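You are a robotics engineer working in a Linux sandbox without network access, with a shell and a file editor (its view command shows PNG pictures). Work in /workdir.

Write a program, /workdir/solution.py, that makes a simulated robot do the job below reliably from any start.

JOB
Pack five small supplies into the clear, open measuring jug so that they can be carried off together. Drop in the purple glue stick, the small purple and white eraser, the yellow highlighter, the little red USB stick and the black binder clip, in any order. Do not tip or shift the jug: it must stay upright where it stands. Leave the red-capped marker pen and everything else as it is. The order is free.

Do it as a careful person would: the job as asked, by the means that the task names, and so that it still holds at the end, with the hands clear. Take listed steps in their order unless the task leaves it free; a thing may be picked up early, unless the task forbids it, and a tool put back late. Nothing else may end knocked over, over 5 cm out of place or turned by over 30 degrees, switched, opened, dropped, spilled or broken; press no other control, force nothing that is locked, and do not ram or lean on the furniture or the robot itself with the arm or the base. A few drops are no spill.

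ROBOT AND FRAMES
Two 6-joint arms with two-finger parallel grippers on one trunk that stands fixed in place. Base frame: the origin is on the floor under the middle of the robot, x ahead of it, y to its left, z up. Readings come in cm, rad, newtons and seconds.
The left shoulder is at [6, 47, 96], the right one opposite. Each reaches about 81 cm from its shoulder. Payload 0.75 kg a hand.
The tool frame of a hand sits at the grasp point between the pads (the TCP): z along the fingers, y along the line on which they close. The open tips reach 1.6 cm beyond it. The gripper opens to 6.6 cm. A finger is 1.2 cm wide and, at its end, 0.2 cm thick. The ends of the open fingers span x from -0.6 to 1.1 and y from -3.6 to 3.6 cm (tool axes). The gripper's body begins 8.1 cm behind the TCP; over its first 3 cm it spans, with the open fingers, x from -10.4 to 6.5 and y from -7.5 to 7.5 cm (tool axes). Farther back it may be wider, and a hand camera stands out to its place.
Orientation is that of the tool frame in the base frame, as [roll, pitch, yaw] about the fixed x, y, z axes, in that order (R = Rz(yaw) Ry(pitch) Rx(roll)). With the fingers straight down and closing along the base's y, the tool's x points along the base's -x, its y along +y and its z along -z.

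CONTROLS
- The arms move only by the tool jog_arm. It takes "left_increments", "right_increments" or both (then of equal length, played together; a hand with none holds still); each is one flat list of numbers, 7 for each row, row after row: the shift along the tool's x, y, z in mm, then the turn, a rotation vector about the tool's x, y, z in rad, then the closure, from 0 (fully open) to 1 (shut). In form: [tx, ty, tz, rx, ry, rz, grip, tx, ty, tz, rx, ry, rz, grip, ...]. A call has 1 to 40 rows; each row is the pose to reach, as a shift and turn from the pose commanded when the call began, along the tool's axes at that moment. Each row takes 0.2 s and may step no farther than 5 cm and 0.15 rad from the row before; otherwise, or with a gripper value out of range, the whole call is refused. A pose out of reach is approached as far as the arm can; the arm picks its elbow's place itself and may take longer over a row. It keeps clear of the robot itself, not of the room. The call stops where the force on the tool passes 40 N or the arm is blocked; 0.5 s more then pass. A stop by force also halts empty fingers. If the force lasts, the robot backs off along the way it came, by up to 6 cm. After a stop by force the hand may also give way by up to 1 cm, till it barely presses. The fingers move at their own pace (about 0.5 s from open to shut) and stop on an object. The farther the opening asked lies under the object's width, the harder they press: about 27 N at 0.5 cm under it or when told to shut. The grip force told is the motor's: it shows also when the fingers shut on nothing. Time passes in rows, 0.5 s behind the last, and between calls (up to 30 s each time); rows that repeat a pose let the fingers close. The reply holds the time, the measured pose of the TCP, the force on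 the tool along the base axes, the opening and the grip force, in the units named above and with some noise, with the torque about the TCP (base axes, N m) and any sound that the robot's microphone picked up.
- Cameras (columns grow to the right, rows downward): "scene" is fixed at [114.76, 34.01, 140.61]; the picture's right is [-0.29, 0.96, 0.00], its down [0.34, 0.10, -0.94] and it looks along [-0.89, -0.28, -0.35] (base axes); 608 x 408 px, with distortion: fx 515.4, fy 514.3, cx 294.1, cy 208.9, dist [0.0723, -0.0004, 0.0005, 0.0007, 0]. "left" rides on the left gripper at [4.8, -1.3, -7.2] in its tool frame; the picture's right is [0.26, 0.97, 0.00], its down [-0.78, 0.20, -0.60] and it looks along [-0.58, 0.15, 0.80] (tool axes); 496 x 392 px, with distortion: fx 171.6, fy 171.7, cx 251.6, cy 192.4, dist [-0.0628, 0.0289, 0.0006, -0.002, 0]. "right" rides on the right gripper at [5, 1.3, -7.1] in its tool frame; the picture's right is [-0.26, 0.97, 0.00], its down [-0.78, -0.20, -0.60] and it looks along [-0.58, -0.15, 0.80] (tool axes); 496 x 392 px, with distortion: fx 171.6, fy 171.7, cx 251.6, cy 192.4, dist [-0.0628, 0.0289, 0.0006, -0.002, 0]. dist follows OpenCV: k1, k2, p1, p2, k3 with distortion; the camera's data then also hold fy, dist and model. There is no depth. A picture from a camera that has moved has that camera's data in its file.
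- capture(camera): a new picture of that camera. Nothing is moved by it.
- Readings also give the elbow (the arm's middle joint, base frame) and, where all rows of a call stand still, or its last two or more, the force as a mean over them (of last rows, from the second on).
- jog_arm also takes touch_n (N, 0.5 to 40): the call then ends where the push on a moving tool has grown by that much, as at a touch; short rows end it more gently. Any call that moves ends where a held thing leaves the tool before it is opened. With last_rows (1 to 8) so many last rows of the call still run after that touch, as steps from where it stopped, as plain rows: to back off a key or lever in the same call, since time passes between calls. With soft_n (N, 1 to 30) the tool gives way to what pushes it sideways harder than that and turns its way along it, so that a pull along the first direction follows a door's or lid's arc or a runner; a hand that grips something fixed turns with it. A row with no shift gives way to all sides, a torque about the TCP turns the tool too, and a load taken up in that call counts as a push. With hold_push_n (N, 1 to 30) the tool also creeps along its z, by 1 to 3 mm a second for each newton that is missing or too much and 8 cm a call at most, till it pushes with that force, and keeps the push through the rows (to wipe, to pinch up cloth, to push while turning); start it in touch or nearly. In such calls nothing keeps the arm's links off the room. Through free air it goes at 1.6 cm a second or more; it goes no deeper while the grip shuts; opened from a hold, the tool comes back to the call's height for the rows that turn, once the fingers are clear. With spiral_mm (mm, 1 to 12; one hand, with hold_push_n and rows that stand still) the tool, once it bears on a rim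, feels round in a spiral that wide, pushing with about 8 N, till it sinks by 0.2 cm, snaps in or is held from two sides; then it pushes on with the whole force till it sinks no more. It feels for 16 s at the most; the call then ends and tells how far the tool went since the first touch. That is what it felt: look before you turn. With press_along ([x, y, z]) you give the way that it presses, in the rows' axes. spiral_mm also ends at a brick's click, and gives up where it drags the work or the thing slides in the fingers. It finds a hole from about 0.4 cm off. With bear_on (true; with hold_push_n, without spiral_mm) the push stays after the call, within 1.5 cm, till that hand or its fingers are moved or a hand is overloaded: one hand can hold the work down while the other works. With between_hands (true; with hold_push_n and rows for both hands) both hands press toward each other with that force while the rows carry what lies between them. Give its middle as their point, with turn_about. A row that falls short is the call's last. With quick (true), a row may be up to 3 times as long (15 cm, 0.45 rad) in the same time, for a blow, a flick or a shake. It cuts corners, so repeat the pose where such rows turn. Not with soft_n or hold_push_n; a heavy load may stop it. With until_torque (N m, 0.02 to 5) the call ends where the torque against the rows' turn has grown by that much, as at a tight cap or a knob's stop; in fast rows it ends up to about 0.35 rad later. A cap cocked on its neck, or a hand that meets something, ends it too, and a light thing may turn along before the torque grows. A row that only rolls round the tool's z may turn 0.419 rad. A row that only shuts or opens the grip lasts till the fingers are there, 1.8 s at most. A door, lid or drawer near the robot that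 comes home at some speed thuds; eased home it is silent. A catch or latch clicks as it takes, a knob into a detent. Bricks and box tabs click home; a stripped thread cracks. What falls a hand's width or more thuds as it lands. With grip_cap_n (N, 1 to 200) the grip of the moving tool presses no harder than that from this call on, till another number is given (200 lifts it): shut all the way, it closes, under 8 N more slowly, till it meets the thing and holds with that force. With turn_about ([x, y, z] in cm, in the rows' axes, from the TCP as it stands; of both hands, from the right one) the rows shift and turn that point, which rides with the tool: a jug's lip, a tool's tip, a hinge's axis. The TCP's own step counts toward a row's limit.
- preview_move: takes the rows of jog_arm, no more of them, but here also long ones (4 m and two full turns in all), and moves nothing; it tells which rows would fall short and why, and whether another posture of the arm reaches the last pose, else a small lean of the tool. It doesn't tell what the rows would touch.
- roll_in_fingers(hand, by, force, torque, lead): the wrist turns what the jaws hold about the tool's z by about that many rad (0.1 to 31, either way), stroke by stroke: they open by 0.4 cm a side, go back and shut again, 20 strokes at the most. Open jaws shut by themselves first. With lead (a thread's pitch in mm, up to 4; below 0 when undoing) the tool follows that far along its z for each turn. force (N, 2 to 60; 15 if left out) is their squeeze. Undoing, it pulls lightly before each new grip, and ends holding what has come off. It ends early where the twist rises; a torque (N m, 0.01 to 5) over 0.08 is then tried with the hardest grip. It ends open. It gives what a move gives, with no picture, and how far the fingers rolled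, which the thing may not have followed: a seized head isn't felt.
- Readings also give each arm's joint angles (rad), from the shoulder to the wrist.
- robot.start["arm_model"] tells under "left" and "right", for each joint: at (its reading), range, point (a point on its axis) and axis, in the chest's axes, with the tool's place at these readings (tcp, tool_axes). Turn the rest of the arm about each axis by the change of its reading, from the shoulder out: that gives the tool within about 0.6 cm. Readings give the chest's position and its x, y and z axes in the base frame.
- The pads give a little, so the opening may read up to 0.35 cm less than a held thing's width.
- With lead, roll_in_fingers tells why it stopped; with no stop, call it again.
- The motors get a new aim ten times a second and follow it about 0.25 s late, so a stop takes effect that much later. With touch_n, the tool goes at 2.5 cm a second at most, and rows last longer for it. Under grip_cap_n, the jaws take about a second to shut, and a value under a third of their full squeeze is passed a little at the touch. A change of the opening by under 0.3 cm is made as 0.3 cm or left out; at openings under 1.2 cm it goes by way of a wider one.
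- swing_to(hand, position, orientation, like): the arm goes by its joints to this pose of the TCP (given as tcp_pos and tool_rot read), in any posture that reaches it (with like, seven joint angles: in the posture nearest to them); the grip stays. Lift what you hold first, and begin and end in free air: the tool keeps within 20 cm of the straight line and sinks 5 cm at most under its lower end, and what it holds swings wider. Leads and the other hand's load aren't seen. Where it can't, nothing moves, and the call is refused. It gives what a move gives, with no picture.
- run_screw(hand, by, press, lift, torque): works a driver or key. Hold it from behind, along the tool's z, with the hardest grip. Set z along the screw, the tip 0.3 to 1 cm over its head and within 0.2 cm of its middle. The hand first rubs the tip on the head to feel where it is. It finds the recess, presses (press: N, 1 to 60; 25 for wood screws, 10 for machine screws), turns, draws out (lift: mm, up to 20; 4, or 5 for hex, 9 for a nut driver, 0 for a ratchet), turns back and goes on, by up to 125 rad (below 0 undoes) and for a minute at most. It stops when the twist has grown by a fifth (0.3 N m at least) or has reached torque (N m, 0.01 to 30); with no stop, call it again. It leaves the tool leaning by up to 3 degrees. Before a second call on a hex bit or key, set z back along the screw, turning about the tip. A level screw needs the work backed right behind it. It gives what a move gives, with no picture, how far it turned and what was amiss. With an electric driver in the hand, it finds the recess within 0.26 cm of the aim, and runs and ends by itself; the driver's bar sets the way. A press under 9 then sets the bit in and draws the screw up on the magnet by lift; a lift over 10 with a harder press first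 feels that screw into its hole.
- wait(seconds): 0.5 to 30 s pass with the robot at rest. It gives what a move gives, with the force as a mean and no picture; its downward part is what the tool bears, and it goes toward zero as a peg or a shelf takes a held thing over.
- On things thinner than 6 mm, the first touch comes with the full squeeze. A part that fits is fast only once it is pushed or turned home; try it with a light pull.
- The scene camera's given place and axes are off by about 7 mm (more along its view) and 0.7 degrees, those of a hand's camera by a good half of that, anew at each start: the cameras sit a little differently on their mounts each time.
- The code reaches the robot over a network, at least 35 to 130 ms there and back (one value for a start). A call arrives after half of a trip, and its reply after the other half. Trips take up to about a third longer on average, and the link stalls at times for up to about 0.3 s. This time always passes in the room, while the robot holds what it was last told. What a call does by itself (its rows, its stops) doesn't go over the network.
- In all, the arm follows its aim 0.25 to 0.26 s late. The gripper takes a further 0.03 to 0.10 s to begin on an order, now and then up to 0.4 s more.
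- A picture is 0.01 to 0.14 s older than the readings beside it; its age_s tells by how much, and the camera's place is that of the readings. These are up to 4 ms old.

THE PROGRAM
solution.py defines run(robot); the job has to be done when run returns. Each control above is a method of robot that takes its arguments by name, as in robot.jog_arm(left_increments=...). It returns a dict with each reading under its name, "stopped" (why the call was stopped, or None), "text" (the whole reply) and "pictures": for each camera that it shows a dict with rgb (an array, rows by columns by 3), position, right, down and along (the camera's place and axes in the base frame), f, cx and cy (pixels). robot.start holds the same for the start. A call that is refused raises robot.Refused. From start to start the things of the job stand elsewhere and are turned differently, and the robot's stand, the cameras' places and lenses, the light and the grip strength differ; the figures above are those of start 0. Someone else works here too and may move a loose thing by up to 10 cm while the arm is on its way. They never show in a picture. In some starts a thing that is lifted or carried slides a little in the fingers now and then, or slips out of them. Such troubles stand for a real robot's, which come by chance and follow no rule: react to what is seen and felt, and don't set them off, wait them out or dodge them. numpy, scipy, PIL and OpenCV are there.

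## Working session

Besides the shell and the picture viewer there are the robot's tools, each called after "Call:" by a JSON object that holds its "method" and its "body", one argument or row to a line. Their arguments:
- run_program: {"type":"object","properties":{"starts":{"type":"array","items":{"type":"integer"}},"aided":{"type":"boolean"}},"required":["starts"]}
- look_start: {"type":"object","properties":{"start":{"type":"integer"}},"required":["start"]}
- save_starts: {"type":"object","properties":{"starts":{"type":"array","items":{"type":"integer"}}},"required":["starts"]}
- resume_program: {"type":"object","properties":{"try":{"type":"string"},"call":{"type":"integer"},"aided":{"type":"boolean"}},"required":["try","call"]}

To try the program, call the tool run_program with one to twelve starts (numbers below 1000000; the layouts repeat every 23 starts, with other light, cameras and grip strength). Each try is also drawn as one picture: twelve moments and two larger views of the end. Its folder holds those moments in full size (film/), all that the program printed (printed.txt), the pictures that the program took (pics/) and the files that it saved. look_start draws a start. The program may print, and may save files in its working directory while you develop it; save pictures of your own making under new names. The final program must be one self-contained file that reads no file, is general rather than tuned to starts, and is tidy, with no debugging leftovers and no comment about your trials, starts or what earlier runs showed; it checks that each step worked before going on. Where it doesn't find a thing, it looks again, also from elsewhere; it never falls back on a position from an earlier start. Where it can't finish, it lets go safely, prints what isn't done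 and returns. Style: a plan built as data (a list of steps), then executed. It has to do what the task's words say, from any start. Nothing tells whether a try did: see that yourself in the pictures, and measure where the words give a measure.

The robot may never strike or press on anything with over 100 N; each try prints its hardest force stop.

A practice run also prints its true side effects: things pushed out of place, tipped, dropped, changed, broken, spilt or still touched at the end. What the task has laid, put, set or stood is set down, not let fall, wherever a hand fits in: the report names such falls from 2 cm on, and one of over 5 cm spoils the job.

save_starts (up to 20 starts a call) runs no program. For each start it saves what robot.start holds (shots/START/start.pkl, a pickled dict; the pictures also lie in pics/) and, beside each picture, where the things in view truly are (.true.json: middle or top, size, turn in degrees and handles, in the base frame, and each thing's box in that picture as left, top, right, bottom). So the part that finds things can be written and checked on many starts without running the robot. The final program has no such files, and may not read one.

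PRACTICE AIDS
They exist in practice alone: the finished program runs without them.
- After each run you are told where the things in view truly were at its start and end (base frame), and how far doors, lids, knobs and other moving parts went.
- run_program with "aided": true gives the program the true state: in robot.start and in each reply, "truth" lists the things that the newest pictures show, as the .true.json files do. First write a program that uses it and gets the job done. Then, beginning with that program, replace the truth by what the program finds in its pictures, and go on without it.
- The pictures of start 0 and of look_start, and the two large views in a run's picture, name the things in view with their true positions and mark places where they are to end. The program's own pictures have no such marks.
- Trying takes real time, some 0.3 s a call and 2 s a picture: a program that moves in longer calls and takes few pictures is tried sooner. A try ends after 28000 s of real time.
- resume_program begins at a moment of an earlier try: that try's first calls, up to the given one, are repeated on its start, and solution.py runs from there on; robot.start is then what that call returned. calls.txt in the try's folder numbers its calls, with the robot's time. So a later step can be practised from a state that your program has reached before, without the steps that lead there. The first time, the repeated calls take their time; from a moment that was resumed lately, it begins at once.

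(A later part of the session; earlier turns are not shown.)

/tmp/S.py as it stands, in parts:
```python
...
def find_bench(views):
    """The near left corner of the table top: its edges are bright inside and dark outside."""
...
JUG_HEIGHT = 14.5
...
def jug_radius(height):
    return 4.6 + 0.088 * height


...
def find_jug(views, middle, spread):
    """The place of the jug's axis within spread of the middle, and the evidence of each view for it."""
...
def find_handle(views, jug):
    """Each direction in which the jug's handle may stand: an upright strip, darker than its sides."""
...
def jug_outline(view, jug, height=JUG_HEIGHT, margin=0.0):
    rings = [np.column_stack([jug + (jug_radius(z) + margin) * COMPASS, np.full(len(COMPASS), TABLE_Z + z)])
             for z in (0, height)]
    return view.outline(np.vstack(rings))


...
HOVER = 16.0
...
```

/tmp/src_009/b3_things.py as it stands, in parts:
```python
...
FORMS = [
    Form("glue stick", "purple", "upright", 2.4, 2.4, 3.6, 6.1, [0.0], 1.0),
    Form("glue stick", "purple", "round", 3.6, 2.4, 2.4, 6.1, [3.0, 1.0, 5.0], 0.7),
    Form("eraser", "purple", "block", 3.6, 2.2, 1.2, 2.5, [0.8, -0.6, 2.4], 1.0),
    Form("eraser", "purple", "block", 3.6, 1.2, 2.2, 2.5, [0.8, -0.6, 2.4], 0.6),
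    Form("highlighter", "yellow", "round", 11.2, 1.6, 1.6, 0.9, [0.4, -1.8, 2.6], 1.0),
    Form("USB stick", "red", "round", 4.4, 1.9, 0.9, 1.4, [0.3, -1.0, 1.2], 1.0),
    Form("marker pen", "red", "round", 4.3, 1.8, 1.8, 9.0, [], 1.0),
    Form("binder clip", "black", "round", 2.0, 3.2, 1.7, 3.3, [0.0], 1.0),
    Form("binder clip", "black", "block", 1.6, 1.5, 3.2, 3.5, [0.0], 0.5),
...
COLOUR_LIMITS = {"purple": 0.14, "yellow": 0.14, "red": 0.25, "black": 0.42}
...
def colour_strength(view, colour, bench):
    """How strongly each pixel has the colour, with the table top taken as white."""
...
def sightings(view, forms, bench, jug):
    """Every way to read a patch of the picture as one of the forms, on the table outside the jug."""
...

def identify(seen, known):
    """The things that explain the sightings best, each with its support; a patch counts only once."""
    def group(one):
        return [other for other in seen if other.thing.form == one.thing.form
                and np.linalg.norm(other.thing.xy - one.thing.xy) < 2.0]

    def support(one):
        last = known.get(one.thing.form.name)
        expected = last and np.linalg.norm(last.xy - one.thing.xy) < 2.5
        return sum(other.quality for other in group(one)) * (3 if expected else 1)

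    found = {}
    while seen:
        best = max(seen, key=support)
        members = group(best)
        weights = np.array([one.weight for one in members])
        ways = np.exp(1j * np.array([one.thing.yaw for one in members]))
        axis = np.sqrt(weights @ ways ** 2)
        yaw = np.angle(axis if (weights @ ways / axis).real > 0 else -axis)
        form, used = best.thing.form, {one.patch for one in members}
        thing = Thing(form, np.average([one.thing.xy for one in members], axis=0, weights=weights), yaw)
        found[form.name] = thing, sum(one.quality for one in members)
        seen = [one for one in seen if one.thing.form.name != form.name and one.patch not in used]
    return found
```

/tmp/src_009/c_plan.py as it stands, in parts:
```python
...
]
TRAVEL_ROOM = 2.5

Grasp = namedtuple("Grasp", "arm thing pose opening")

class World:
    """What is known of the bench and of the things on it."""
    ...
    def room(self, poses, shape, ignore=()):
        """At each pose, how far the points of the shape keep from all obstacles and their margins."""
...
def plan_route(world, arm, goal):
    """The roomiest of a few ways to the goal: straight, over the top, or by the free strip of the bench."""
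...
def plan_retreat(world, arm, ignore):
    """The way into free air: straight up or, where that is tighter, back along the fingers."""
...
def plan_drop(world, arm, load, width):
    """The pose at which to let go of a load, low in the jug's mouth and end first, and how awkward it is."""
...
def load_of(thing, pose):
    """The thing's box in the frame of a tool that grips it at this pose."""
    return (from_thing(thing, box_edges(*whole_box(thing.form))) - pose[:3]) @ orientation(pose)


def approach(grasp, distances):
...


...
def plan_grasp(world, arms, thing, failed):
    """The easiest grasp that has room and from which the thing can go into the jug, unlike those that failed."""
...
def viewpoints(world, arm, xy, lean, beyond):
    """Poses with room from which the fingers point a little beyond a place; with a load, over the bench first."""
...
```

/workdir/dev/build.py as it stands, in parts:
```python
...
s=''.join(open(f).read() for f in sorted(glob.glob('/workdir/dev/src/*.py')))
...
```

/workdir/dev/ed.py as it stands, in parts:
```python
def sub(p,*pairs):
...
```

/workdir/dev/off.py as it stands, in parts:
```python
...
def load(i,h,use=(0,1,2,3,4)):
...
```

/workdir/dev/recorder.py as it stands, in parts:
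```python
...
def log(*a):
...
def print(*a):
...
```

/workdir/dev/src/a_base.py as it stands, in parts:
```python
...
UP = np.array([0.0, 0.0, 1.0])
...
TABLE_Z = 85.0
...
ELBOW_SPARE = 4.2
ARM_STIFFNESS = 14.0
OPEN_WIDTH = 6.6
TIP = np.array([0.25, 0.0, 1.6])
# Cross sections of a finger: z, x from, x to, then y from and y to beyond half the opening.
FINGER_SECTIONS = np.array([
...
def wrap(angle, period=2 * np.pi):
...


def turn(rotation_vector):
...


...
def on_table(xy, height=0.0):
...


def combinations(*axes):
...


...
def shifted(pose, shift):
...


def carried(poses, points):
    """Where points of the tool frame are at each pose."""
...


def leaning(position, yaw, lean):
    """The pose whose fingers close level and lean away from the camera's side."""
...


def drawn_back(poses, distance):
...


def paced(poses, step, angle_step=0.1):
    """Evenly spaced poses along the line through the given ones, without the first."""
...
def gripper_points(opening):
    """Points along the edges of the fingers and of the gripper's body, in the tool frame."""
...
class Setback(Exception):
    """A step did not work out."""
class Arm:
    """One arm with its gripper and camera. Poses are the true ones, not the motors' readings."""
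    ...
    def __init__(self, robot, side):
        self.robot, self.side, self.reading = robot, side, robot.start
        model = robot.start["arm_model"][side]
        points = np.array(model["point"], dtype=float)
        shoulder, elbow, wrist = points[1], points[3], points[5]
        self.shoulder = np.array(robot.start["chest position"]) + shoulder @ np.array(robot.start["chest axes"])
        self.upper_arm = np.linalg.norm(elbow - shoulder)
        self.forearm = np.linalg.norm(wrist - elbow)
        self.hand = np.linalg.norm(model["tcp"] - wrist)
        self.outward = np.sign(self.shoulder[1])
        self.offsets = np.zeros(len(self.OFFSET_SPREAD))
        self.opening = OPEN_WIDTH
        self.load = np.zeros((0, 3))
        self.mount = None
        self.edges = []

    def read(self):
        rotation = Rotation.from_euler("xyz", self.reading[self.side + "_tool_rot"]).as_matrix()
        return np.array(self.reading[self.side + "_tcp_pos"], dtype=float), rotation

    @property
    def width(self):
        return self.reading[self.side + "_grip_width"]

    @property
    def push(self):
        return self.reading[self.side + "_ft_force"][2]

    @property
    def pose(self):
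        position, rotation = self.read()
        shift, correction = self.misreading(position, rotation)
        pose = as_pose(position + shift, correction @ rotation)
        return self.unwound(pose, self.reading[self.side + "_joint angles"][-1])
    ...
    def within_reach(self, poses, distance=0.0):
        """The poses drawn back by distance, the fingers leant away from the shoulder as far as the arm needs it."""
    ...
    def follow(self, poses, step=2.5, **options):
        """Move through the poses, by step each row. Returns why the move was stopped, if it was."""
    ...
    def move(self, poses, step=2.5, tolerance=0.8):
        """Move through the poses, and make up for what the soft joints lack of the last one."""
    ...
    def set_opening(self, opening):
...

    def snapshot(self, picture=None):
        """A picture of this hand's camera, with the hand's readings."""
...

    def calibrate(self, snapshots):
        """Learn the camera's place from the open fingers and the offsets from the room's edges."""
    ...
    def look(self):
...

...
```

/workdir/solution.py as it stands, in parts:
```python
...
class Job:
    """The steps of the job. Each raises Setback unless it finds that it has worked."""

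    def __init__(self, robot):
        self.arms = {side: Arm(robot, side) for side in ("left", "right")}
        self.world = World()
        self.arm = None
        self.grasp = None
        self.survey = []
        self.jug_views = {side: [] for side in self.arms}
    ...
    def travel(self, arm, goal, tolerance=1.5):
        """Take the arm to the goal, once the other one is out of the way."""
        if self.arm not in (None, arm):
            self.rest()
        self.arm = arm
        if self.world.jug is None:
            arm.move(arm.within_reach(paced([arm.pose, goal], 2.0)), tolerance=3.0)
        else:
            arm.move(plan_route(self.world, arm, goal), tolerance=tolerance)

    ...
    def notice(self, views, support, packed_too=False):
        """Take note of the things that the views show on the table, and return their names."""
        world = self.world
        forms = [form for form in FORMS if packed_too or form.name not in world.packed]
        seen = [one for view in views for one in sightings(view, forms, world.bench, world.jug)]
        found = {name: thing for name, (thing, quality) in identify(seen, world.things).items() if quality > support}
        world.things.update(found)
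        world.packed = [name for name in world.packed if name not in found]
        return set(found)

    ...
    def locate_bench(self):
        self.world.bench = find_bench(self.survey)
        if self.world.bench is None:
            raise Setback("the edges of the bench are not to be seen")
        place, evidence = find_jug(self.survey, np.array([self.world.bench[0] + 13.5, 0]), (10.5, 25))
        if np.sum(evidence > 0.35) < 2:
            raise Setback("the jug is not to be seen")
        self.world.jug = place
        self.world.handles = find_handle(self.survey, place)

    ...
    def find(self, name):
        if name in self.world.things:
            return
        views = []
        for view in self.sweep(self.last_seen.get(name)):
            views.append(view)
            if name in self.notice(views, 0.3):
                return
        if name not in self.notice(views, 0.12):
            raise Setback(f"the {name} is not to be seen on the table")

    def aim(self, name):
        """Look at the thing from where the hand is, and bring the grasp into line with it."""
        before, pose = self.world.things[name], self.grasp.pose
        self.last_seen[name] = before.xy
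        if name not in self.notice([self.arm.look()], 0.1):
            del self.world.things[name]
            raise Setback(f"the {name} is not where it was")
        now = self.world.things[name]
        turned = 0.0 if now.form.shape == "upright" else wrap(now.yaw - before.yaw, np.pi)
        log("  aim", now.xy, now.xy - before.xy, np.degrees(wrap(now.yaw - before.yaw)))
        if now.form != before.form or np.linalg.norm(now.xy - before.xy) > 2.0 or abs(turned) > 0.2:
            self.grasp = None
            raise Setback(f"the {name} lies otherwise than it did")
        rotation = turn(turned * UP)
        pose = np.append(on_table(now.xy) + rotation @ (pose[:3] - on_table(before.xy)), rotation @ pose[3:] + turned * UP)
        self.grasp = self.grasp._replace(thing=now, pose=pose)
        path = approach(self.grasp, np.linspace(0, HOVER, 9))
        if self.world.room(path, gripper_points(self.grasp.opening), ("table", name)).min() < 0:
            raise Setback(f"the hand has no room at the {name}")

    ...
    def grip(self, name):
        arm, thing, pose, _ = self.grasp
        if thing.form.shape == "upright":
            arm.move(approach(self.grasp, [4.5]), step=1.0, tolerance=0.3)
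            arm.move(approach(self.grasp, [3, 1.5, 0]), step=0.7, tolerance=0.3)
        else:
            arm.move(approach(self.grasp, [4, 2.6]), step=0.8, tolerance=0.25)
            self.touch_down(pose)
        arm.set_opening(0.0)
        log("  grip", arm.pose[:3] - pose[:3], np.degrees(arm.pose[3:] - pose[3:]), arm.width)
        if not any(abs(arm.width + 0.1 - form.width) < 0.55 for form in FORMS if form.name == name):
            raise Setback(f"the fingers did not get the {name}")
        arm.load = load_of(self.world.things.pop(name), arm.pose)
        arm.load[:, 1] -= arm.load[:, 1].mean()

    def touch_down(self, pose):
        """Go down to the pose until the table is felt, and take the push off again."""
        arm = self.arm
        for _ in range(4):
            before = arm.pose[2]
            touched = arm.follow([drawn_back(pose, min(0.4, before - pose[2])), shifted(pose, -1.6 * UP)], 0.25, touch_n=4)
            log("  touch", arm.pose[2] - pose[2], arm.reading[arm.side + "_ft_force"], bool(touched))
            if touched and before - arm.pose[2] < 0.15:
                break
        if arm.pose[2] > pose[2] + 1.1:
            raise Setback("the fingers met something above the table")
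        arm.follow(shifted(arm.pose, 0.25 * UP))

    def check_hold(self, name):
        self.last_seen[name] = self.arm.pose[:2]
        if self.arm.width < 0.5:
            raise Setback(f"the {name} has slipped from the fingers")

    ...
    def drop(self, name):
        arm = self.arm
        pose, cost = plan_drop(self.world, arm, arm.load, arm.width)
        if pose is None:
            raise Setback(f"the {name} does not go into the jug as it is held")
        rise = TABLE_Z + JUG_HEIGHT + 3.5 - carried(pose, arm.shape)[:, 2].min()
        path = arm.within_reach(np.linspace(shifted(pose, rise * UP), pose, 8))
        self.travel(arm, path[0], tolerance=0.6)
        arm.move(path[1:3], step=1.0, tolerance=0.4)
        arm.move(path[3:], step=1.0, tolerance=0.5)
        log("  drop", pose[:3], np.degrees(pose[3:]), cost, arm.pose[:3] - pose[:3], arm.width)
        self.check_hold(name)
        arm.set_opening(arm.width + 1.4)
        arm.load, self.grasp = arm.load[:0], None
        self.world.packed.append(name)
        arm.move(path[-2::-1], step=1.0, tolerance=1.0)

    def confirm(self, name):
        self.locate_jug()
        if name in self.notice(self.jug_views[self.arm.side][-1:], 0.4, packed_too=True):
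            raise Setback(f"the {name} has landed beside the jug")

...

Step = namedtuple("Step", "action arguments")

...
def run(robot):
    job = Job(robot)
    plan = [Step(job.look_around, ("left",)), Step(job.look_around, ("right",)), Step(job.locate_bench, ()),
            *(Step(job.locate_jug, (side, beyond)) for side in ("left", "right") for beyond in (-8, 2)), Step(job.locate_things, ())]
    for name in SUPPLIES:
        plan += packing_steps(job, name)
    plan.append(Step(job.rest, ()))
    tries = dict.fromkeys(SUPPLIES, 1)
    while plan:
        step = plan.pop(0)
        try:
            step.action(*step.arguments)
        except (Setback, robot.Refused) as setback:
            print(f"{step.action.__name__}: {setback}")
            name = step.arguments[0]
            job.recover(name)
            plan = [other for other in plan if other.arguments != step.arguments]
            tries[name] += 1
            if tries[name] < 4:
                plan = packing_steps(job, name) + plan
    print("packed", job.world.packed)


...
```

```bash
cd /workdir/dev && cat > src/d_job.py <<'E'
# ---------------------------------------------------------------- the steps of the job

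# Where the left hand first looks around from: x, y, z, yaw and lean. The right hand mirrors it.
LOOKOUTS = [(31, 38, 112, 0.0, 0.05), (33, 20, 112, -0.45, 0.1), (41, 30, 113, -1.57, 0.0), (40, 15, 112, -1.2, 0.2)]
LOOKOUT_CHANGES = [(0, 0, 0, 0, 0), (-4, -6, 1, 0.25, 0.1), (-2, 7, -2, -0.25, 0.1)]
REST = (28, 42, 114, 0.0, 0.0)


class Job:
    """The steps of the job. Each raises Setback unless it finds that it has worked."""

    def __init__(self, robot):
        self.arms = {side: Arm(robot, side) for side in SIDES}
        self.world = World()
        self.arm = None
        self.grasp = None
        self.failed_grasps = []
        self.last_seen = {}
        self.survey = []
        self.jug_views = {side: [] for side in SIDES}
        self.lookout_changes = {side: itertools.cycle(LOOKOUT_CHANGES) for side in SIDES}
        self.sweep_shifts = itertools.cycle([0.0, 7.0, -7.0])
        self.surveyed = False
        self.inspected = []

    # Moving and looking.

    def station(self, arm, x, y, z, yaw, lean):
        return arm.within_reach(leaning([x, arm.outward * y, z], arm.outward * yaw, lean))

    def travel(self, arm, goal, tolerance=1.5):
        """Take the arm to the goal, once the other one is out of the way."""
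        if self.arm is not arm:
            self.rest()
        self.arm = arm
        if self.world.jug is None:
            arm.move(arm.within_reach(paced([arm.pose, goal], 2.0)), tolerance=3.0)
        else:
            arm.move(plan_route(self.world, arm, goal), tolerance=tolerance)

    def retreat(self, *ignore):
        self.arm.move(plan_retreat(self.world, self.arm, ignore), step=1.5, tolerance=1.0)

    def rest(self):
        if self.arm:
            self.travel(self.arm, self.station(self.arm, *REST), tolerance=3.0)
            self.arm = None

    def notice(self, views, least_quality, packed_too=False):
        """Take note of the things that the views show on the table, and return their names."""
        world = self.world
        forms = [form for form in FORMS if packed_too or form.name not in world.packed]
        seen = [one for view in views for one in sightings(view, forms, world.bench, world.jug)]
        found = {name: thing for name, (thing, quality) in identify(seen, world.things).items()
                 if quality > least_quality}
        world.things.update(found)
        world.packed = [name for name in world.packed if name not in found]
        return set(found)

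    def sweep(self, near=None):
        """Views of the whole work strip, one by one, from other places each time and starting near a place."""
        shift = next(self.sweep_shifts)
        places = combinations((-36, -20, -6, 6, 20, 36), (7, 20))[:, ::-1] + [self.world.bench[0], shift]
        if near is not None:
            places = [near] + sorted(places, key=lambda xy: (xy[1] * near[1] < 0, np.linalg.norm(xy - near)))
        for xy in places:
            arm = self.arms["left" if xy[1] > 0 else "right"]
            for pose in viewpoints(self.world, arm, xy, 0.0, 0.0)[:1]:
                self.travel(arm, pose, tolerance=3.0)
                if arm.opening < OPEN_WIDTH:
                    arm.set_opening(OPEN_WIDTH)
                yield arm.look()

    # Getting to know the bench.

    def look_around(self, side):
        arm, change = self.arms[side], np.array(next(self.lookout_changes[side]))
        snapshots = [arm.snapshot()]
        for lookout in LOOKOUTS:
            self.travel(arm, self.station(arm, *lookout + change))
            snapshots.append(arm.snapshot())
        self.survey += arm.calibrate(snapshots)

    def locate_bench(self):
        self.world.bench = find_bench(self.survey)
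        if self.world.bench is None:
            raise Setback("the edges of the bench are not to be seen")
        place, evidence = find_jug(self.survey, np.array([self.world.bench[0] + 13.5, 0]), (10.5, 25))
        if np.sum(evidence > 0.35) < 2:
            raise Setback("the jug is not to be seen")
        self.world.jug = place
        self.world.handles = find_handle(self.survey, place)

    def locate_jug(self, side, beyond=4.0):
        """Measure the jug's place with the camera of a hand that is to reach into it. Returns the view."""
        arm, world = self.arms[side], self.world
        poses = viewpoints(world, arm, world.jug, 0.42, beyond)[:1] + viewpoints(world, arm, world.jug, 0.3, -5)[1:]
        for pose in poses:
            self.travel(arm, pose)
            view = arm.look()
            place, (there,) = find_jug([view], world.jug, (1.5, 1.5))
            other, (elsewhere,) = find_jug([view], np.array([world.bench[0] + 13.5, world.jug[1]]), (10.5, 12))
            log("jug", place, there, other, elsewhere)
            if elsewhere > max(0.4, there + 0.1):
                place, there = other, elsewhere
                self.jug_views = {side: [] for side in SIDES}
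            if there > 0.25:
                self.jug_views[side].append(view)
                world.jug = find_jug(self.jug_views[side], place, (1.0, 1.0))[0]
                log("  fused", world.jug)
                return view
        raise Setback("the jug is not to be seen")

    def locate_things(self):
        views = self.survey + self.jug_views["left"] + self.jug_views["right"]
        self.world.handles = find_handle(views, self.world.jug)
        self.notice(views, 0.12)
        self.surveyed = True
        log("bench", self.world.bench, "handles", np.degrees(self.world.handles), list(self.world.things))

    # Packing one thing.

    def find(self, name):
        if name in self.world.things:
            return
        views = []
        for view in self.sweep(self.last_seen.get(name)):
            views.append(view)
            if name in self.notice(views[-2:], 0.3):
                return
        if name not in self.notice(views, 0.12):
            raise Setback(f"the {name} is not to be seen on the table")

    def aim(self, name):
        """Look at the thing from where the hand is, and bring the grasp into line with it."""
        before, pose = self.world.things[name], self.grasp.pose
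        self.last_seen[name] = before.xy
        if name not in self.notice([self.arm.look()], 0.1):
            del self.world.things[name]
            raise Setback(f"the {name} is not where it was")
        now = self.world.things[name]
        turned = 0.0 if now.form.shape == "upright" else wrap(now.yaw - before.yaw, np.pi)
        log("  aim", now.xy, now.xy - before.xy, np.degrees(wrap(now.yaw - before.yaw)))
        if now.form != before.form or np.linalg.norm(now.xy - before.xy) > 2.0 or abs(turned) > 0.2:
            self.grasp = None
            raise Setback(f"the {name} lies otherwise than it did")
        rotation = turn(turned * UP)
        position = on_table(now.xy) + rotation @ (pose[:3] - on_table(before.xy))
        self.grasp = self.grasp._replace(thing=now, pose=np.append(position, rotation @ pose[3:] + turned * UP))
        path = approach(self.grasp, np.linspace(0, HOVER, 9))
        if self.world.room(path, gripper_points(self.grasp.opening), ("table", name)).min() < 0:
            raise Setback(f"the hand has no room at the {name}")

    def hover(self, name):
        self.grasp = plan_grasp(self.world, self.arms.values(), self.world.things[name], self.failed_grasps)
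        log(name, self.grasp.arm.side, self.grasp.pose[:3], np.degrees(self.grasp.pose[3:]), self.grasp.opening)
        self.travel(self.grasp.arm, approach(self.grasp, [HOVER])[0], tolerance=0.8)
        self.arm.set_opening(self.grasp.opening)
        self.aim(name)

    def close_in(self, name):
        self.arm.move(approach(self.grasp, np.linspace(HOVER - 1, 5.5, 6)), step=1.5, tolerance=0.5)
        self.aim(name)

    def go_down(self):
        """Go the last bit of the way to the grasp; for a thing that lies, until the table is felt."""
        arm, thing, pose, _ = self.grasp
        if thing.form.shape == "upright":
            arm.move(approach(self.grasp, [4.5]), step=1.0, tolerance=0.3)
            arm.move(approach(self.grasp, [3, 1.5, 0]), step=0.7, tolerance=0.3)
            return
        arm.move(approach(self.grasp, [4, 2.6]), step=0.8, tolerance=0.25)
        for touch in (9, 14):
            height = np.clip(arm.pose[2] - pose[2], 0, 0.4)
            arm.follow([drawn_back(pose, height), shifted(pose, -0.8 * UP)], step=0.3, touch_n=touch)
            log("  touch", arm.pose[2] - pose[2], arm.reading[arm.side + "_ft_force"], bool(arm.reading["stopped"]))
            if arm.push > 0:
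                arm.follow(shifted(arm.pose, arm.push / ARM_STIFFNESS * UP))
            if arm.pose[2] < pose[2] + 0.05 * touch:
                return
        raise Setback("the fingers met something above the table")

    def grip(self, name):
        arm = self.arm
        self.go_down()
        arm.set_opening(0.0)
        log("  grip", arm.pose[:3] - self.grasp.pose[:3], np.degrees(arm.pose[3:] - self.grasp.pose[3:]), arm.width, arm.push)
        if not any(abs(arm.width + 0.1 - form.width) < 0.55 for form in FORMS if form.name == name):
            raise Setback(f"the fingers did not get the {name}")
        arm.load = load_of(self.world.things.pop(name), arm.pose)
        arm.load[:, 1] -= arm.load[:, 1].mean()

    def check_hold(self, name):
        if not self.arm.holding:
            raise Setback(f"the {name} has slipped from the fingers")

    def lift(self, name):
        self.retreat()
        self.check_hold(name)

    def carry(self, name):
        self.locate_jug(self.arm.side)
        self.check_hold(name)

    def drop(self, name):
        arm = self.arm
        pose, _ = plan_drop(self.world, arm, arm.load, arm.width)
        if pose is None:
            raise Setback(f"the {name} does not go into the jug as it is held")
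        rise = TABLE_Z + JUG_HEIGHT + 3.5 - carried(pose, arm.shape)[:, 2].min()
        path = arm.within_reach(np.linspace(shifted(pose, rise * UP), pose, 8))
        self.travel(arm, path[0], tolerance=0.6)
        arm.move(path[1:3], step=1.0, tolerance=0.4)
        arm.move(path[3:], step=1.0, tolerance=0.5)
        log("  drop", pose[:3], np.degrees(pose[3:]), arm.pose[:3] - pose[:3], arm.width, "mid", carried(arm.pose, arm.load).mean(axis=0) - on_table(self.world.jug))
        self.check_hold(name)
        arm.set_opening(arm.width + 1.4)
        arm.load, self.grasp = NO_LOAD, None
        self.world.packed.append(name)
        arm.move(path[-2::-1], step=1.0, tolerance=1.0)

    def confirm(self, name):
        """The thing must show in the jug or, if it is hidden in there, nowhere on the table."""
        views = [self.locate_jug(self.arm.side)]
        if not shows_in_jug(views[0], name, self.world.bench, self.world.jug):
            views.extend(self.sweep())
        if name in self.notice(views, 0.4, packed_too=True):
            raise Setback(f"the {name} has landed beside the jug")

    def inspect(self):
        """Look the table over; what shows there does not count as packed."""
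        self.notice(list(self.sweep()), 0.35, packed_too=True)
        self.inspected = list(self.world.packed)

    # After a setback.

    def note_loss(self):
        """If the load has slipped out, note where: it fell into the jug, or is to be looked for."""
        arm = self.arm
        if arm and len(arm.load) and not arm.holding:
            name, place = self.grasp.thing.form.name, carried(arm.pose, arm.load).mean(axis=0)[:2]
            self.last_seen[name], arm.load = place, NO_LOAD
            if np.linalg.norm(place - self.world.jug) < jug_radius(JUG_HEIGHT) + 2:
                self.world.packed.append(name)

    def put_back(self):
        """Set a thing that is still held down where it was taken."""
        arm, grasp = self.arm, self.grasp
        if arm and len(arm.load):
            if np.linalg.norm((arm.pose - grasp.pose)[:3]) > 4:
                self.retreat()
                self.travel(arm, approach(grasp, [HOVER])[0], tolerance=0.8)
                arm.move(approach(grasp, np.linspace(HOVER - 1, 5.5, 6)), step=1.5)
            self.go_down()
            self.world.things[grasp.thing.form.name], arm.load = grasp.thing, NO_LOAD

    def back_off(self):
        """Open the fingers and get the hand into free air."""
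        arm, grasp = self.arm, self.grasp
        if grasp:
            self.failed_grasps.append(grasp)
            grasp.arm.set_opening(grasp.opening)
            self.grasp = None
        if arm and self.surveyed and self.world.room(arm.pose, arm.shape) < TRAVEL_ROOM:
            self.retreat(*(name for name, xy in self.last_seen.items() if np.linalg.norm(xy - arm.pose[:2]) < 4))


# ---------------------------------------------------------------- the plan

SUPPLIES = ["highlighter", "glue stick", "eraser", "USB stick", "binder clip"]
ROUNDS = 3
ATTEMPTS = 4

Step = namedtuple("Step", "action arguments", defaults=[()])
# Steps that belong together, and the test that tells whether they have done their work.
Stage = namedtuple("Stage", "steps done")

SURVEY = [
    *(Step(Job.look_around, (side,)) for side in SIDES),
    Step(Job.locate_bench),
    *(Step(Job.locate_jug, (side, beyond)) for side in SIDES for beyond in (-8, 2)),
    Step(Job.locate_things),
]
PACKING = [Job.find, Job.hover, Job.close_in, Job.grip, Job.lift, Job.carry, Job.drop, Job.confirm]
RECOVERY = [Step(Job.note_loss), Step(Job.put_back), Step(Job.back_off)]


def packing_stage(name):
    return Stage([Step(action, (name,)) for action in PACKING], lambda job: name in job.world.packed)


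def build_plan():
    """Survey the bench, pack and inspect in rounds, of which the later ones take up what is left, and park."""
    survey = Stage(SURVEY, lambda job: job.surveyed)
    inspection = Stage([Step(Job.inspect)], lambda job: job.inspected == job.world.packed)
    parking = Stage([Step(Job.rest)], lambda job: job.arm is None)
    return [survey, *[*map(packing_stage, SUPPLIES), inspection] * ROUNDS, parking]


def run(robot):
    job = Job(robot)

    def execute(steps):
        for step in steps:
            try:
                step.action(job, *step.arguments)
            except (Setback, robot.Refused) as setback:
                print(f"{step.action.__name__}: {setback}")
                return False
        return True

    for stage in build_plan():
        for _ in range(ATTEMPTS):
            if stage.done(job) or execute(stage.steps):
                break
            if not any(execute(RECOVERY) for _ in range(ATTEMPTS)):
                print("stuck")
                return
        if not job.surveyed:
            break
    left = [name for name in SUPPLIES if name not in job.world.packed]
    print("Not done: not in the jug: " + ", ".join(left) if left else "All five supplies are in the jug.")
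E
python - <<'E'
from ed import *
sub('src/a_base.py',
'''    @property
    def push(self):''','''    @property
    def holding(self):
        return self.width > 0.5

    @property
    def push(self):''',
'self.load = np.zeros((0, 3))','self.load = NO_LOAD',
'''ARM_STIFFNESS = 14.0
''','''ARM_STIFFNESS = 14.0
SIDES = ("left", "right")
NO_LOAD = np.zeros((0, 3))
''')
sub('src/b3_things.py','found[form.name] = thing, sum(one.quality for one in members)','found[form.name] = thing, max(one.quality for one in members)',
'each with its support;','each with its best quality;',
'''def identify(seen, known):''','''def shows_in_jug(view, name, bench, jug):
    colour = next(form.colour for form in FORMS if form.name == name)
    coloured = colour_strength(view, colour, bench) > 0.6 * COLOUR_LIMITS[colour]
    log("  in jug", name, np.sum(coloured & jug_outline(view, jug, JUG_HEIGHT - 3)))
    return np.sum(coloured & jug_outline(view, jug, JUG_HEIGHT - 3)) > 15


def identify(seen, known):''')
sub('src/c_plan.py','TRAVEL_ROOM = 2.5\n','TRAVEL_ROOM = 2.5\nHOVER = 16.0\n')
E
cat > marker.py <<'E'

def _peek(job):
    m=job.world.things.get('marker pen')
    if m is None: return
    del job.world.things['marker pen']
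    g=plan_grasp(job.world,job.arms.values(),m._replace(form=FORMS[5]),[])
    job.travel(g.arm,approach(g,[HOVER])[0]); g.arm.set_opening(g.opening)
    for k in range(2):
        v=g.arm.look()
        log('PEEK',[(s.thing.form.name,round(s.quality,2)) for s in sightings(v,FORMS[5:7],job.world.bench,job.world.jug) if np.linalg.norm(s.thing.xy-m.xy)<3])
        g.arm.move(approach(g,[10,5.5] if k==0 else [10,HOVER]))
_bp=build_plan
def build_plan():
    p=_bp(); return p[:-1]+[Stage([Step(_peek)],lambda j:False)]+p[-1:]
E
python build.py marker.py
```

```text
1308 lines
```

Call:
{"method": "run_program", "body": {
  "starts": [2,3,4,5,7,8,10,11],
  "aided": true
}}

```text
start 2: the program ran to its end; ended at 271 s after 182 calls; force stops 0; side effects: none; picture: runs/010_start2/film.png
truly, at the start (base frame, cm): glue stick middle [53.9, 25.2, 89.8], turned 132.0 degrees; measuring jug middle [39.2, 3.9, 92.2], turned 176.0 degrees; eraser middle [35.8, 18.0, 85.6], turned -47.0 degrees; highlighter middle [50.6, -22.3, 85.8], turned 54.0 degrees; usb stick middle [39.6, -17.3, 85.4], turned 29.0 degrees; binder clip middle [33.7, -24.3, 85.8], turned 75.0 degrees; marker pen middle [44.0, 32.0, 85.9], turned 0.0 degrees
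truly, at the end (base frame, cm): glue stick middle [41.6, 2.8, 91.5], turned 130.0 degrees; measuring jug middle [39.2, 3.9, 92.2], turned 176.0 degrees; eraser middle [37.5, 3.5, 88.5], turned -87.0 degrees; highlighter middle [40.7, 4.1, 89.9], turned -118.0 degrees; marker pen middle [44.0, 32.0, 85.9], turned 0.0 degrees
truly, parts that move: pen case lid turns from 0 (shut) to 100 (open) degrees: -0 at the start, -0 to -0 on the way, -0 at the end; pen case lid turns from 0 (shut) to 100 (open) degrees: -0 at the start, -0 to -0 on the way, -0 at the end; pen case lid turns from 0 (shut) to 100 (open) degrees: -0 at the start, -0 to -0 on the way, -0 at the end; pen button slides from 0 (shut) to 5 (open) mm: -0 at the start, -0 to -0 on the way, -0 at the end; top drawer unit drawer slides from 0 (shut) to 455 (open) mm: 0 at the start, 0 to 0 on the way, 0 at the end; main switch turns from 0 (shut) to 90 (open) degrees: 90 at the start, 90 to 90 on the way, 90 at the end
close_in: the highlighter lies otherwise than it did
All five supplies are in the jug.
calls [182, 270.6] cpu 10

start 3: the program ran to its end; ended at 262 s after 174 calls; force stops 0; side effects: none; picture: runs/010_start3/film.png
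truly, at the start (base frame, cm): glue stick middle [56.1, 9.4, 89.8], turned -129.0 degrees; measuring jug middle [45.3, -5.4, 92.2], turned 3.0 degrees; eraser middle [55.0, 16.3, 85.6], turned 74.0 degrees; highlighter middle [58.7, -16.0, 85.8], turned -86.0 degrees; usb stick middle [40.2, -18.2, 85.4], turned 97.0 degrees; binder clip middle [41.7, -31.5, 85.8], turned 121.0 degrees; marker pen middle [49.0, 22.0, 85.9], turned 0.0 degrees
truly, at the end (base frame, cm): glue stick middle [42.6, -5.1, 91.6], turned -170.0 degrees; measuring jug middle [45.2, -5.5, 92.2], turned 3.0 degrees; highlighter middle [44.0, -5.5, 90.0], turned 39.0 degrees; binder clip middle [47.6, -7.4, 89.3], turned 67.0 degrees; marker pen middle [49.0, 22.0, 85.9], turned 0.0 degrees
truly, parts that move: pen case lid turns from 0 (shut) to 100 (open) degrees: -0 at the start, -0 to -0 on the way, -0 at the end; pen button slides from 0 (shut) to 5 (open) mm: -0 at the start, -0 to -0 on the way, -0 at the end; pen case lid turns from 0 (shut) to 100 (open) degrees: -0 at the start, -0 to -0 on the way, -0 at the end; pen case lid turns from 0 (shut) to 100 (open) degrees: -0 at the start, -0 to -0 on the way, -0 at the end; emergency stop slides from 0 (shut) to 8 (open) mm: 0 at the start, 0 to 0 on the way, 0 at the end; main switch turns from 0 (shut) to 90 (open) degrees: 90 at the start, 90 to 90 on the way, 90 at the end
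All five supplies are in the jug.
calls [174, 262.2] cpu 10

start 4: the program ran to its end; ended at 260 s after 171 calls; force stops 0; side effects: none; picture: runs/010_start4/film.png
truly, at the start (base frame, cm): glue stick middle [43.7, 17.8, 89.8], turned 83.0 degrees; measuring jug middle [42.1, -1.4, 92.2], turned -4.0 degrees; eraser middle [44.2, 11.9, 85.6], turned 97.0 degrees; highlighter middle [48.8, -27.2, 85.8], turned 95.0 degrees; usb stick middle [38.3, -15.7, 85.4], turned 42.0 degrees; binder clip middle [40.4, -22.8, 85.8], turned -15.0 degrees; marker pen middle [44.0, 27.0, 85.9], turned 0.0 degrees
truly, at the end (base frame, cm): glue stick middle [39.4, -1.7, 91.7], turned 28.0 degrees; measuring jug middle [42.1, -1.4, 92.2], turned -4.0 degrees; highlighter middle [40.6, -1.1, 90.0], turned -127.0 degrees; binder clip middle [39.7, -3.6, 92.8], turned -25.0 degrees; marker pen middle [44.0, 27.0, 85.9], turned 0.0 degrees
truly, parts that move: pen case lid turns from 0 (shut) to 100 (open) degrees: -0 at the start, -0 to -0 on the way, -0 at the end; pen case lid turns from 0 (shut) to 100 (open) degrees: -0 at the start, -0 to -0 on the way, -0 at the end; pen case lid turns from 0 (shut) to 100 (open) degrees: -0 at the start, -0 to -0 on the way, -0 at the end; emergency stop slides from 0 (shut) to 8 (open) mm: 0 at the start, 0 to 0 on the way, 0 at the end; top drawer unit drawer slides from 0 (shut) to 455 (open) mm: 0 at the start, 0 to 0 on the way, 0 at the end; main switch turns from 0 (shut) to 90 (open) degrees: 90 at the start, 90 to 90 on the way, 90 at the end
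All five supplies are in the jug.
calls [171, 259.6] cpu 10

start 5: the program ran to its end; ended at 311 s after 220 calls; force stops 0; side effects: none; picture: runs/010_start5/film.png
truly, at the start (base frame, cm): glue stick middle [55.1, 15.3, 89.8], turned -168.0 degrees; measuring jug middle [41.0, 3.1, 92.2], turned 164.0 degrees; eraser middle [38.9, 16.5, 85.6], turned 135.0 degrees; highlighter middle [48.6, -10.4, 85.8], turned 162.0 degrees; usb stick middle [38.1, -12.7, 85.4], turned 171.0 degrees; binder clip middle [52.3, -23.4, 85.8], turned 85.0 degrees
truly, at the end (base frame, cm): glue stick middle [43.5, 2.5, 89.1], turned -157.0 degrees; measuring jug middle [41.0, 3.1, 92.2], turned 164.0 degrees; eraser middle [41.0, 0.5, 89.5], turned 146.0 degrees; highlighter middle [41.7, 3.2, 90.1], turned 68.0 degrees; usb stick middle [44.2, 0.9, 89.8], turned 171.0 degrees; binder clip middle [53.7, -21.2, 85.8], turned 78.0 degrees; marker pen middle [44.0, 32.0, 85.9], turned 0.0 degrees
truly, parts that move: pen case lid turns from 0 (shut) to 100 (open) degrees: -0 at the start, -0 to -0 on the way, -0 at the end; pen case lid turns from 0 (shut) to 100 (open) degrees: -0 at the start, -0 to -0 on the way, -0 at the end; pen case lid turns from 0 (shut) to 100 (open) degrees: -0 at the start, -0 to -0 on the way, -0 at the end; pen button slides from 0 (shut) to 5 (open) mm: -0 at the start, -0 to -0 on the way, -0 at the end; emergency stop slides from 0 (shut) to 8 (open) mm: 0 at the start, 0 to 0 on the way, 0 at the end; main switch turns from 0 (shut) to 90 (open) degrees: 90 at the start, 90 to 90 on the way, 90 at the end
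grip: the fingers met something above the table
hover: no hand can get at the USB stick
hover: no hand can get at the USB stick
hover: no hand can get at the USB stick
hover: no hand can get at the USB stick
close_in: the binder clip is not where it was
grip: the fingers did not get the binder clip
hover: the binder clip lies otherwise than it did
hover: the hand has no room at the binder clip
hover: no hand can get at the binder clip
hover: no hand can get at the binder clip
hover: no hand can get at the binder clip
hover: no hand can get at the binder clip
hover: no hand can get at the binder clip
hover: no hand can get at the binder clip
hover: no hand can get at the binder clip
hover: no hand can get at the binder clip
Not done: not in the jug: binder clip
calls [220, 311.2] cpu 15

start 7: the program ran to its end; ended at 260 s after 175 calls; force stops 0; side effects: none; picture: runs/010_start7/film.png
truly, at the start (base frame, cm): glue stick middle [54.5, 3.8, 89.8], turned -113.0 degrees; measuring jug middle [41.0, -7.9, 92.2], turned 2.0 degrees; eraser middle [33.3, 4.5, 85.6], turned -121.0 degrees; highlighter middle [52.4, -37.4, 85.8], turned -59.0 degrees; usb stick middle [46.1, -24.2, 85.4], turned 135.0 degrees; binder clip middle [37.7, -25.6, 85.8], turned -25.0 degrees; marker pen middle [44.0, 22.0, 85.9], turned 0.0 degrees
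truly, at the end (base frame, cm): glue stick middle [38.2, -8.3, 91.7], turned -174.0 degrees; measuring jug middle [41.0, -8.0, 92.2], turned 3.0 degrees; highlighter middle [39.4, -7.7, 90.0], turned -126.0 degrees; binder clip middle [42.9, -9.1, 89.7], turned 94.0 degrees; marker pen middle [44.0, 22.0, 85.9], turned 0.0 degrees
truly, parts that move: pen case lid turns from 0 (shut) to 100 (open) degrees: -0 at the start, -0 to -0 on the way, -0 at the end; pen case lid turns from 0 (shut) to 100 (open) degrees: -0 at the start, -0 to -0 on the way, -0 at the end; pen case lid turns from 0 (shut) to 100 (open) degrees: -0 at the start, -0 to -0 on the way, -0 at the end; emergency stop slides from 0 (shut) to 8 (open) mm: 0 at the start, 0 to 0 on the way, 0 at the end; start button slides from 0 (shut) to 5 (open) mm: -0 at the start, -0 to -0 on the way, -0 at the end; top drawer unit drawer slides from 0 (shut) to 455 (open) mm: 0 at the start, 0 to 0 on the way, 0 at the end; pen button slides from 0 (shut) to 5 (open) mm: -0 at the start, -0 to -0 on the way, -0 at the end; main switch turns from 0 (shut) to 90 (open) degrees: 90 at the start, 90 to 90 on the way, 90 at the end
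All five supplies are in the jug.
calls [175, 260.3] cpu 10

start 8: the program ran to its end; ended at 283 s after 190 calls; force stops 0; side effects: none; picture: runs/010_start8/film.png
truly, at the start (base frame, cm): glue stick middle [53.0, 14.2, 89.8], turned 152.0 degrees; measuring jug middle [39.6, 1.6, 92.2], turned -118.0 degrees; eraser middle [33.3, 20.3, 85.6], turned -99.0 degrees; highlighter middle [43.3, -23.7, 85.8], turned -35.0 degrees; usb stick middle [41.3, -13.0, 85.4], turned 179.0 degrees; binder clip middle [40.6, -34.3, 85.8], turned 166.0 degrees; marker pen middle [44.0, 32.0, 85.9], turned 0.0 degrees
truly, at the end (base frame, cm): glue stick middle [40.6, 2.1, 91.3], turned 107.0 degrees; measuring jug middle [39.6, 1.6, 92.2], turned -118.0 degrees; highlighter middle [40.3, 3.5, 89.7], turned -121.0 degrees; usb stick middle [37.2, 1.1, 91.8], turned 126.0 degrees; binder clip middle [36.7, 4.1, 89.1], turned -106.0 degrees; marker pen middle [44.0, 32.0, 85.9], turned 0.0 degrees
truly, parts that move: pen case lid turns from 0 (shut) to 100 (open) degrees: -0 at the start, -0 to -0 on the way, -0 at the end; pen case lid turns from 0 (shut) to 100 (open) degrees: -0 at the start, -0 to -0 on the way, -0 at the end; pen case lid turns from 0 (shut) to 100 (open) degrees: -0 at the start, -0 to -0 on the way, -0 at the end; pen button slides from 0 (shut) to 5 (open) mm: -0 at the start, -0 to -0 on the way, -0 at the end; main switch turns from 0 (shut) to 90 (open) degrees: 90 at the start, 90 to 90 on the way, 90 at the end
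grip: the fingers did not get the USB stick
hover: the USB stick lies otherwise than it did
All five supplies are in the jug.
calls [190, 282.8] cpu 11

start 10: the program ran to its end; ended at 286 s after 179 calls; force stops 0; side effects: none; picture: runs/010_start10/film.png
truly, at the start (base frame, cm): glue stick middle [54.2, 17.4, 89.8], turned 115.0 degrees; measuring jug middle [36.7, -9.4, 92.2], turned -3.0 degrees; eraser middle [34.4, 9.2, 85.6], turned -19.0 degrees; highlighter middle [49.8, -33.1, 85.8], turned 52.0 degrees; usb stick middle [51.1, -22.5, 85.4], turned 72.0 degrees; binder clip middle [34.7, -40.2, 85.8], turned -169.0 degrees; marker pen middle [44.0, 22.0, 85.9], turned 0.0 degrees
truly, at the end (base frame, cm): glue stick middle [35.1, -9.2, 88.7], turned 117.0 degrees; measuring jug middle [36.6, -9.4, 92.2], turned -3.0 degrees; eraser middle [32.2, -9.5, 88.1], turned -86.0 degrees; highlighter middle [36.7, -10.3, 90.4], turned -129.0 degrees; usb stick middle [34.0, -11.2, 90.1], turned 125.0 degrees; binder clip middle [33.7, -8.2, 89.8], turned 4.0 degrees; marker pen middle [44.0, 22.0, 85.9], turned 0.0 degrees
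truly, parts that move: pen case lid turns from 0 (shut) to 100 (open) degrees: -0 at the start, -0 to -0 on the way, -0 at the end; pen case lid turns from 0 (shut) to 100 (open) degrees: -0 at the start, -0 to -0 on the way, -0 at the end; pen case lid turns from 0 (shut) to 100 (open) degrees: -0 at the start, -0 to -0 on the way, -0 at the end; emergency stop slides from 0 (shut) to 8 (open) mm: 0 at the start, 0 to 0 on the way, 0 at the end; main switch turns from 0 (shut) to 90 (open) degrees: 90 at the start, 90 to 90 on the way, 90 at the end; top drawer unit drawer slides from 0 (shut) to 455 (open) mm: 0 at the start, 0 to 0 on the way, 0 at the end
All five supplies are in the jug.
calls [179, 285.7] cpu 11

start 11: the program ran to its end; ended at 303 s after 205 calls; force stops 0; side effects: none; picture: runs/010_start11/film.png
truly, at the start (base frame, cm): glue stick middle [59.0, 19.9, 89.8], turned 39.0 degrees; measuring jug middle [51.6, -3.6, 92.2], turned -178.0 degrees; eraser middle [45.5, 7.4, 85.6], turned 173.0 degrees; highlighter middle [57.0, -17.4, 85.8], turned 114.0 degrees; usb stick middle [39.8, -14.7, 85.4], turned 118.0 degrees; binder clip middle [49.7, -34.9, 85.8], turned -141.0 degrees; marker pen middle [49.0, 22.0, 85.9], turned 0.0 degrees
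truly, at the end (base frame, cm): glue stick middle [50.5, -3.5, 90.0], turned -8.0 degrees; measuring jug middle [51.6, -3.6, 92.2], turned -178.0 degrees; eraser middle [54.6, -4.4, 91.1], turned -20.0 degrees; highlighter middle [53.6, -2.8, 89.7], turned 172.0 degrees; marker pen middle [49.0, 22.0, 85.9], turned 0.0 degrees
truly, parts that move: pen case lid turns from 0 (shut) to 100 (open) degrees: -0 at the start, -0 to -0 on the way, -0 at the end; pen case lid turns from 0 (shut) to 100 (open) degrees: -0 at the start, -0 to -0 on the way, -0 at the end; pen case lid turns from 0 (shut) to 100 (open) degrees: -0 at the start, -0 to -0 on the way, -0 at the end; pen button slides from 0 (shut) to 5 (open) mm: -0 at the start, -0 to -0 on the way, -0 at the end; main switch turns from 0 (shut) to 90 (open) degrees: 90 at the start, 90 to 90 on the way, 90 at the end; top drawer unit drawer slides from 0 (shut) to 455 (open) mm: 0 at the start, 0 to 0 on the way, 0 at the end; emergency stop slides from 0 (shut) to 8 (open) mm: 0 at the start, 0 to 0 on the way, 0 at the end
hover: no hand can get at the binder clip
hover: no hand can get at the binder clip
hover: no hand can get at the binder clip
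hover: no hand can get at the binder clip
All five supplies are in the jug.
calls [205, 302.6] cpu 12
```

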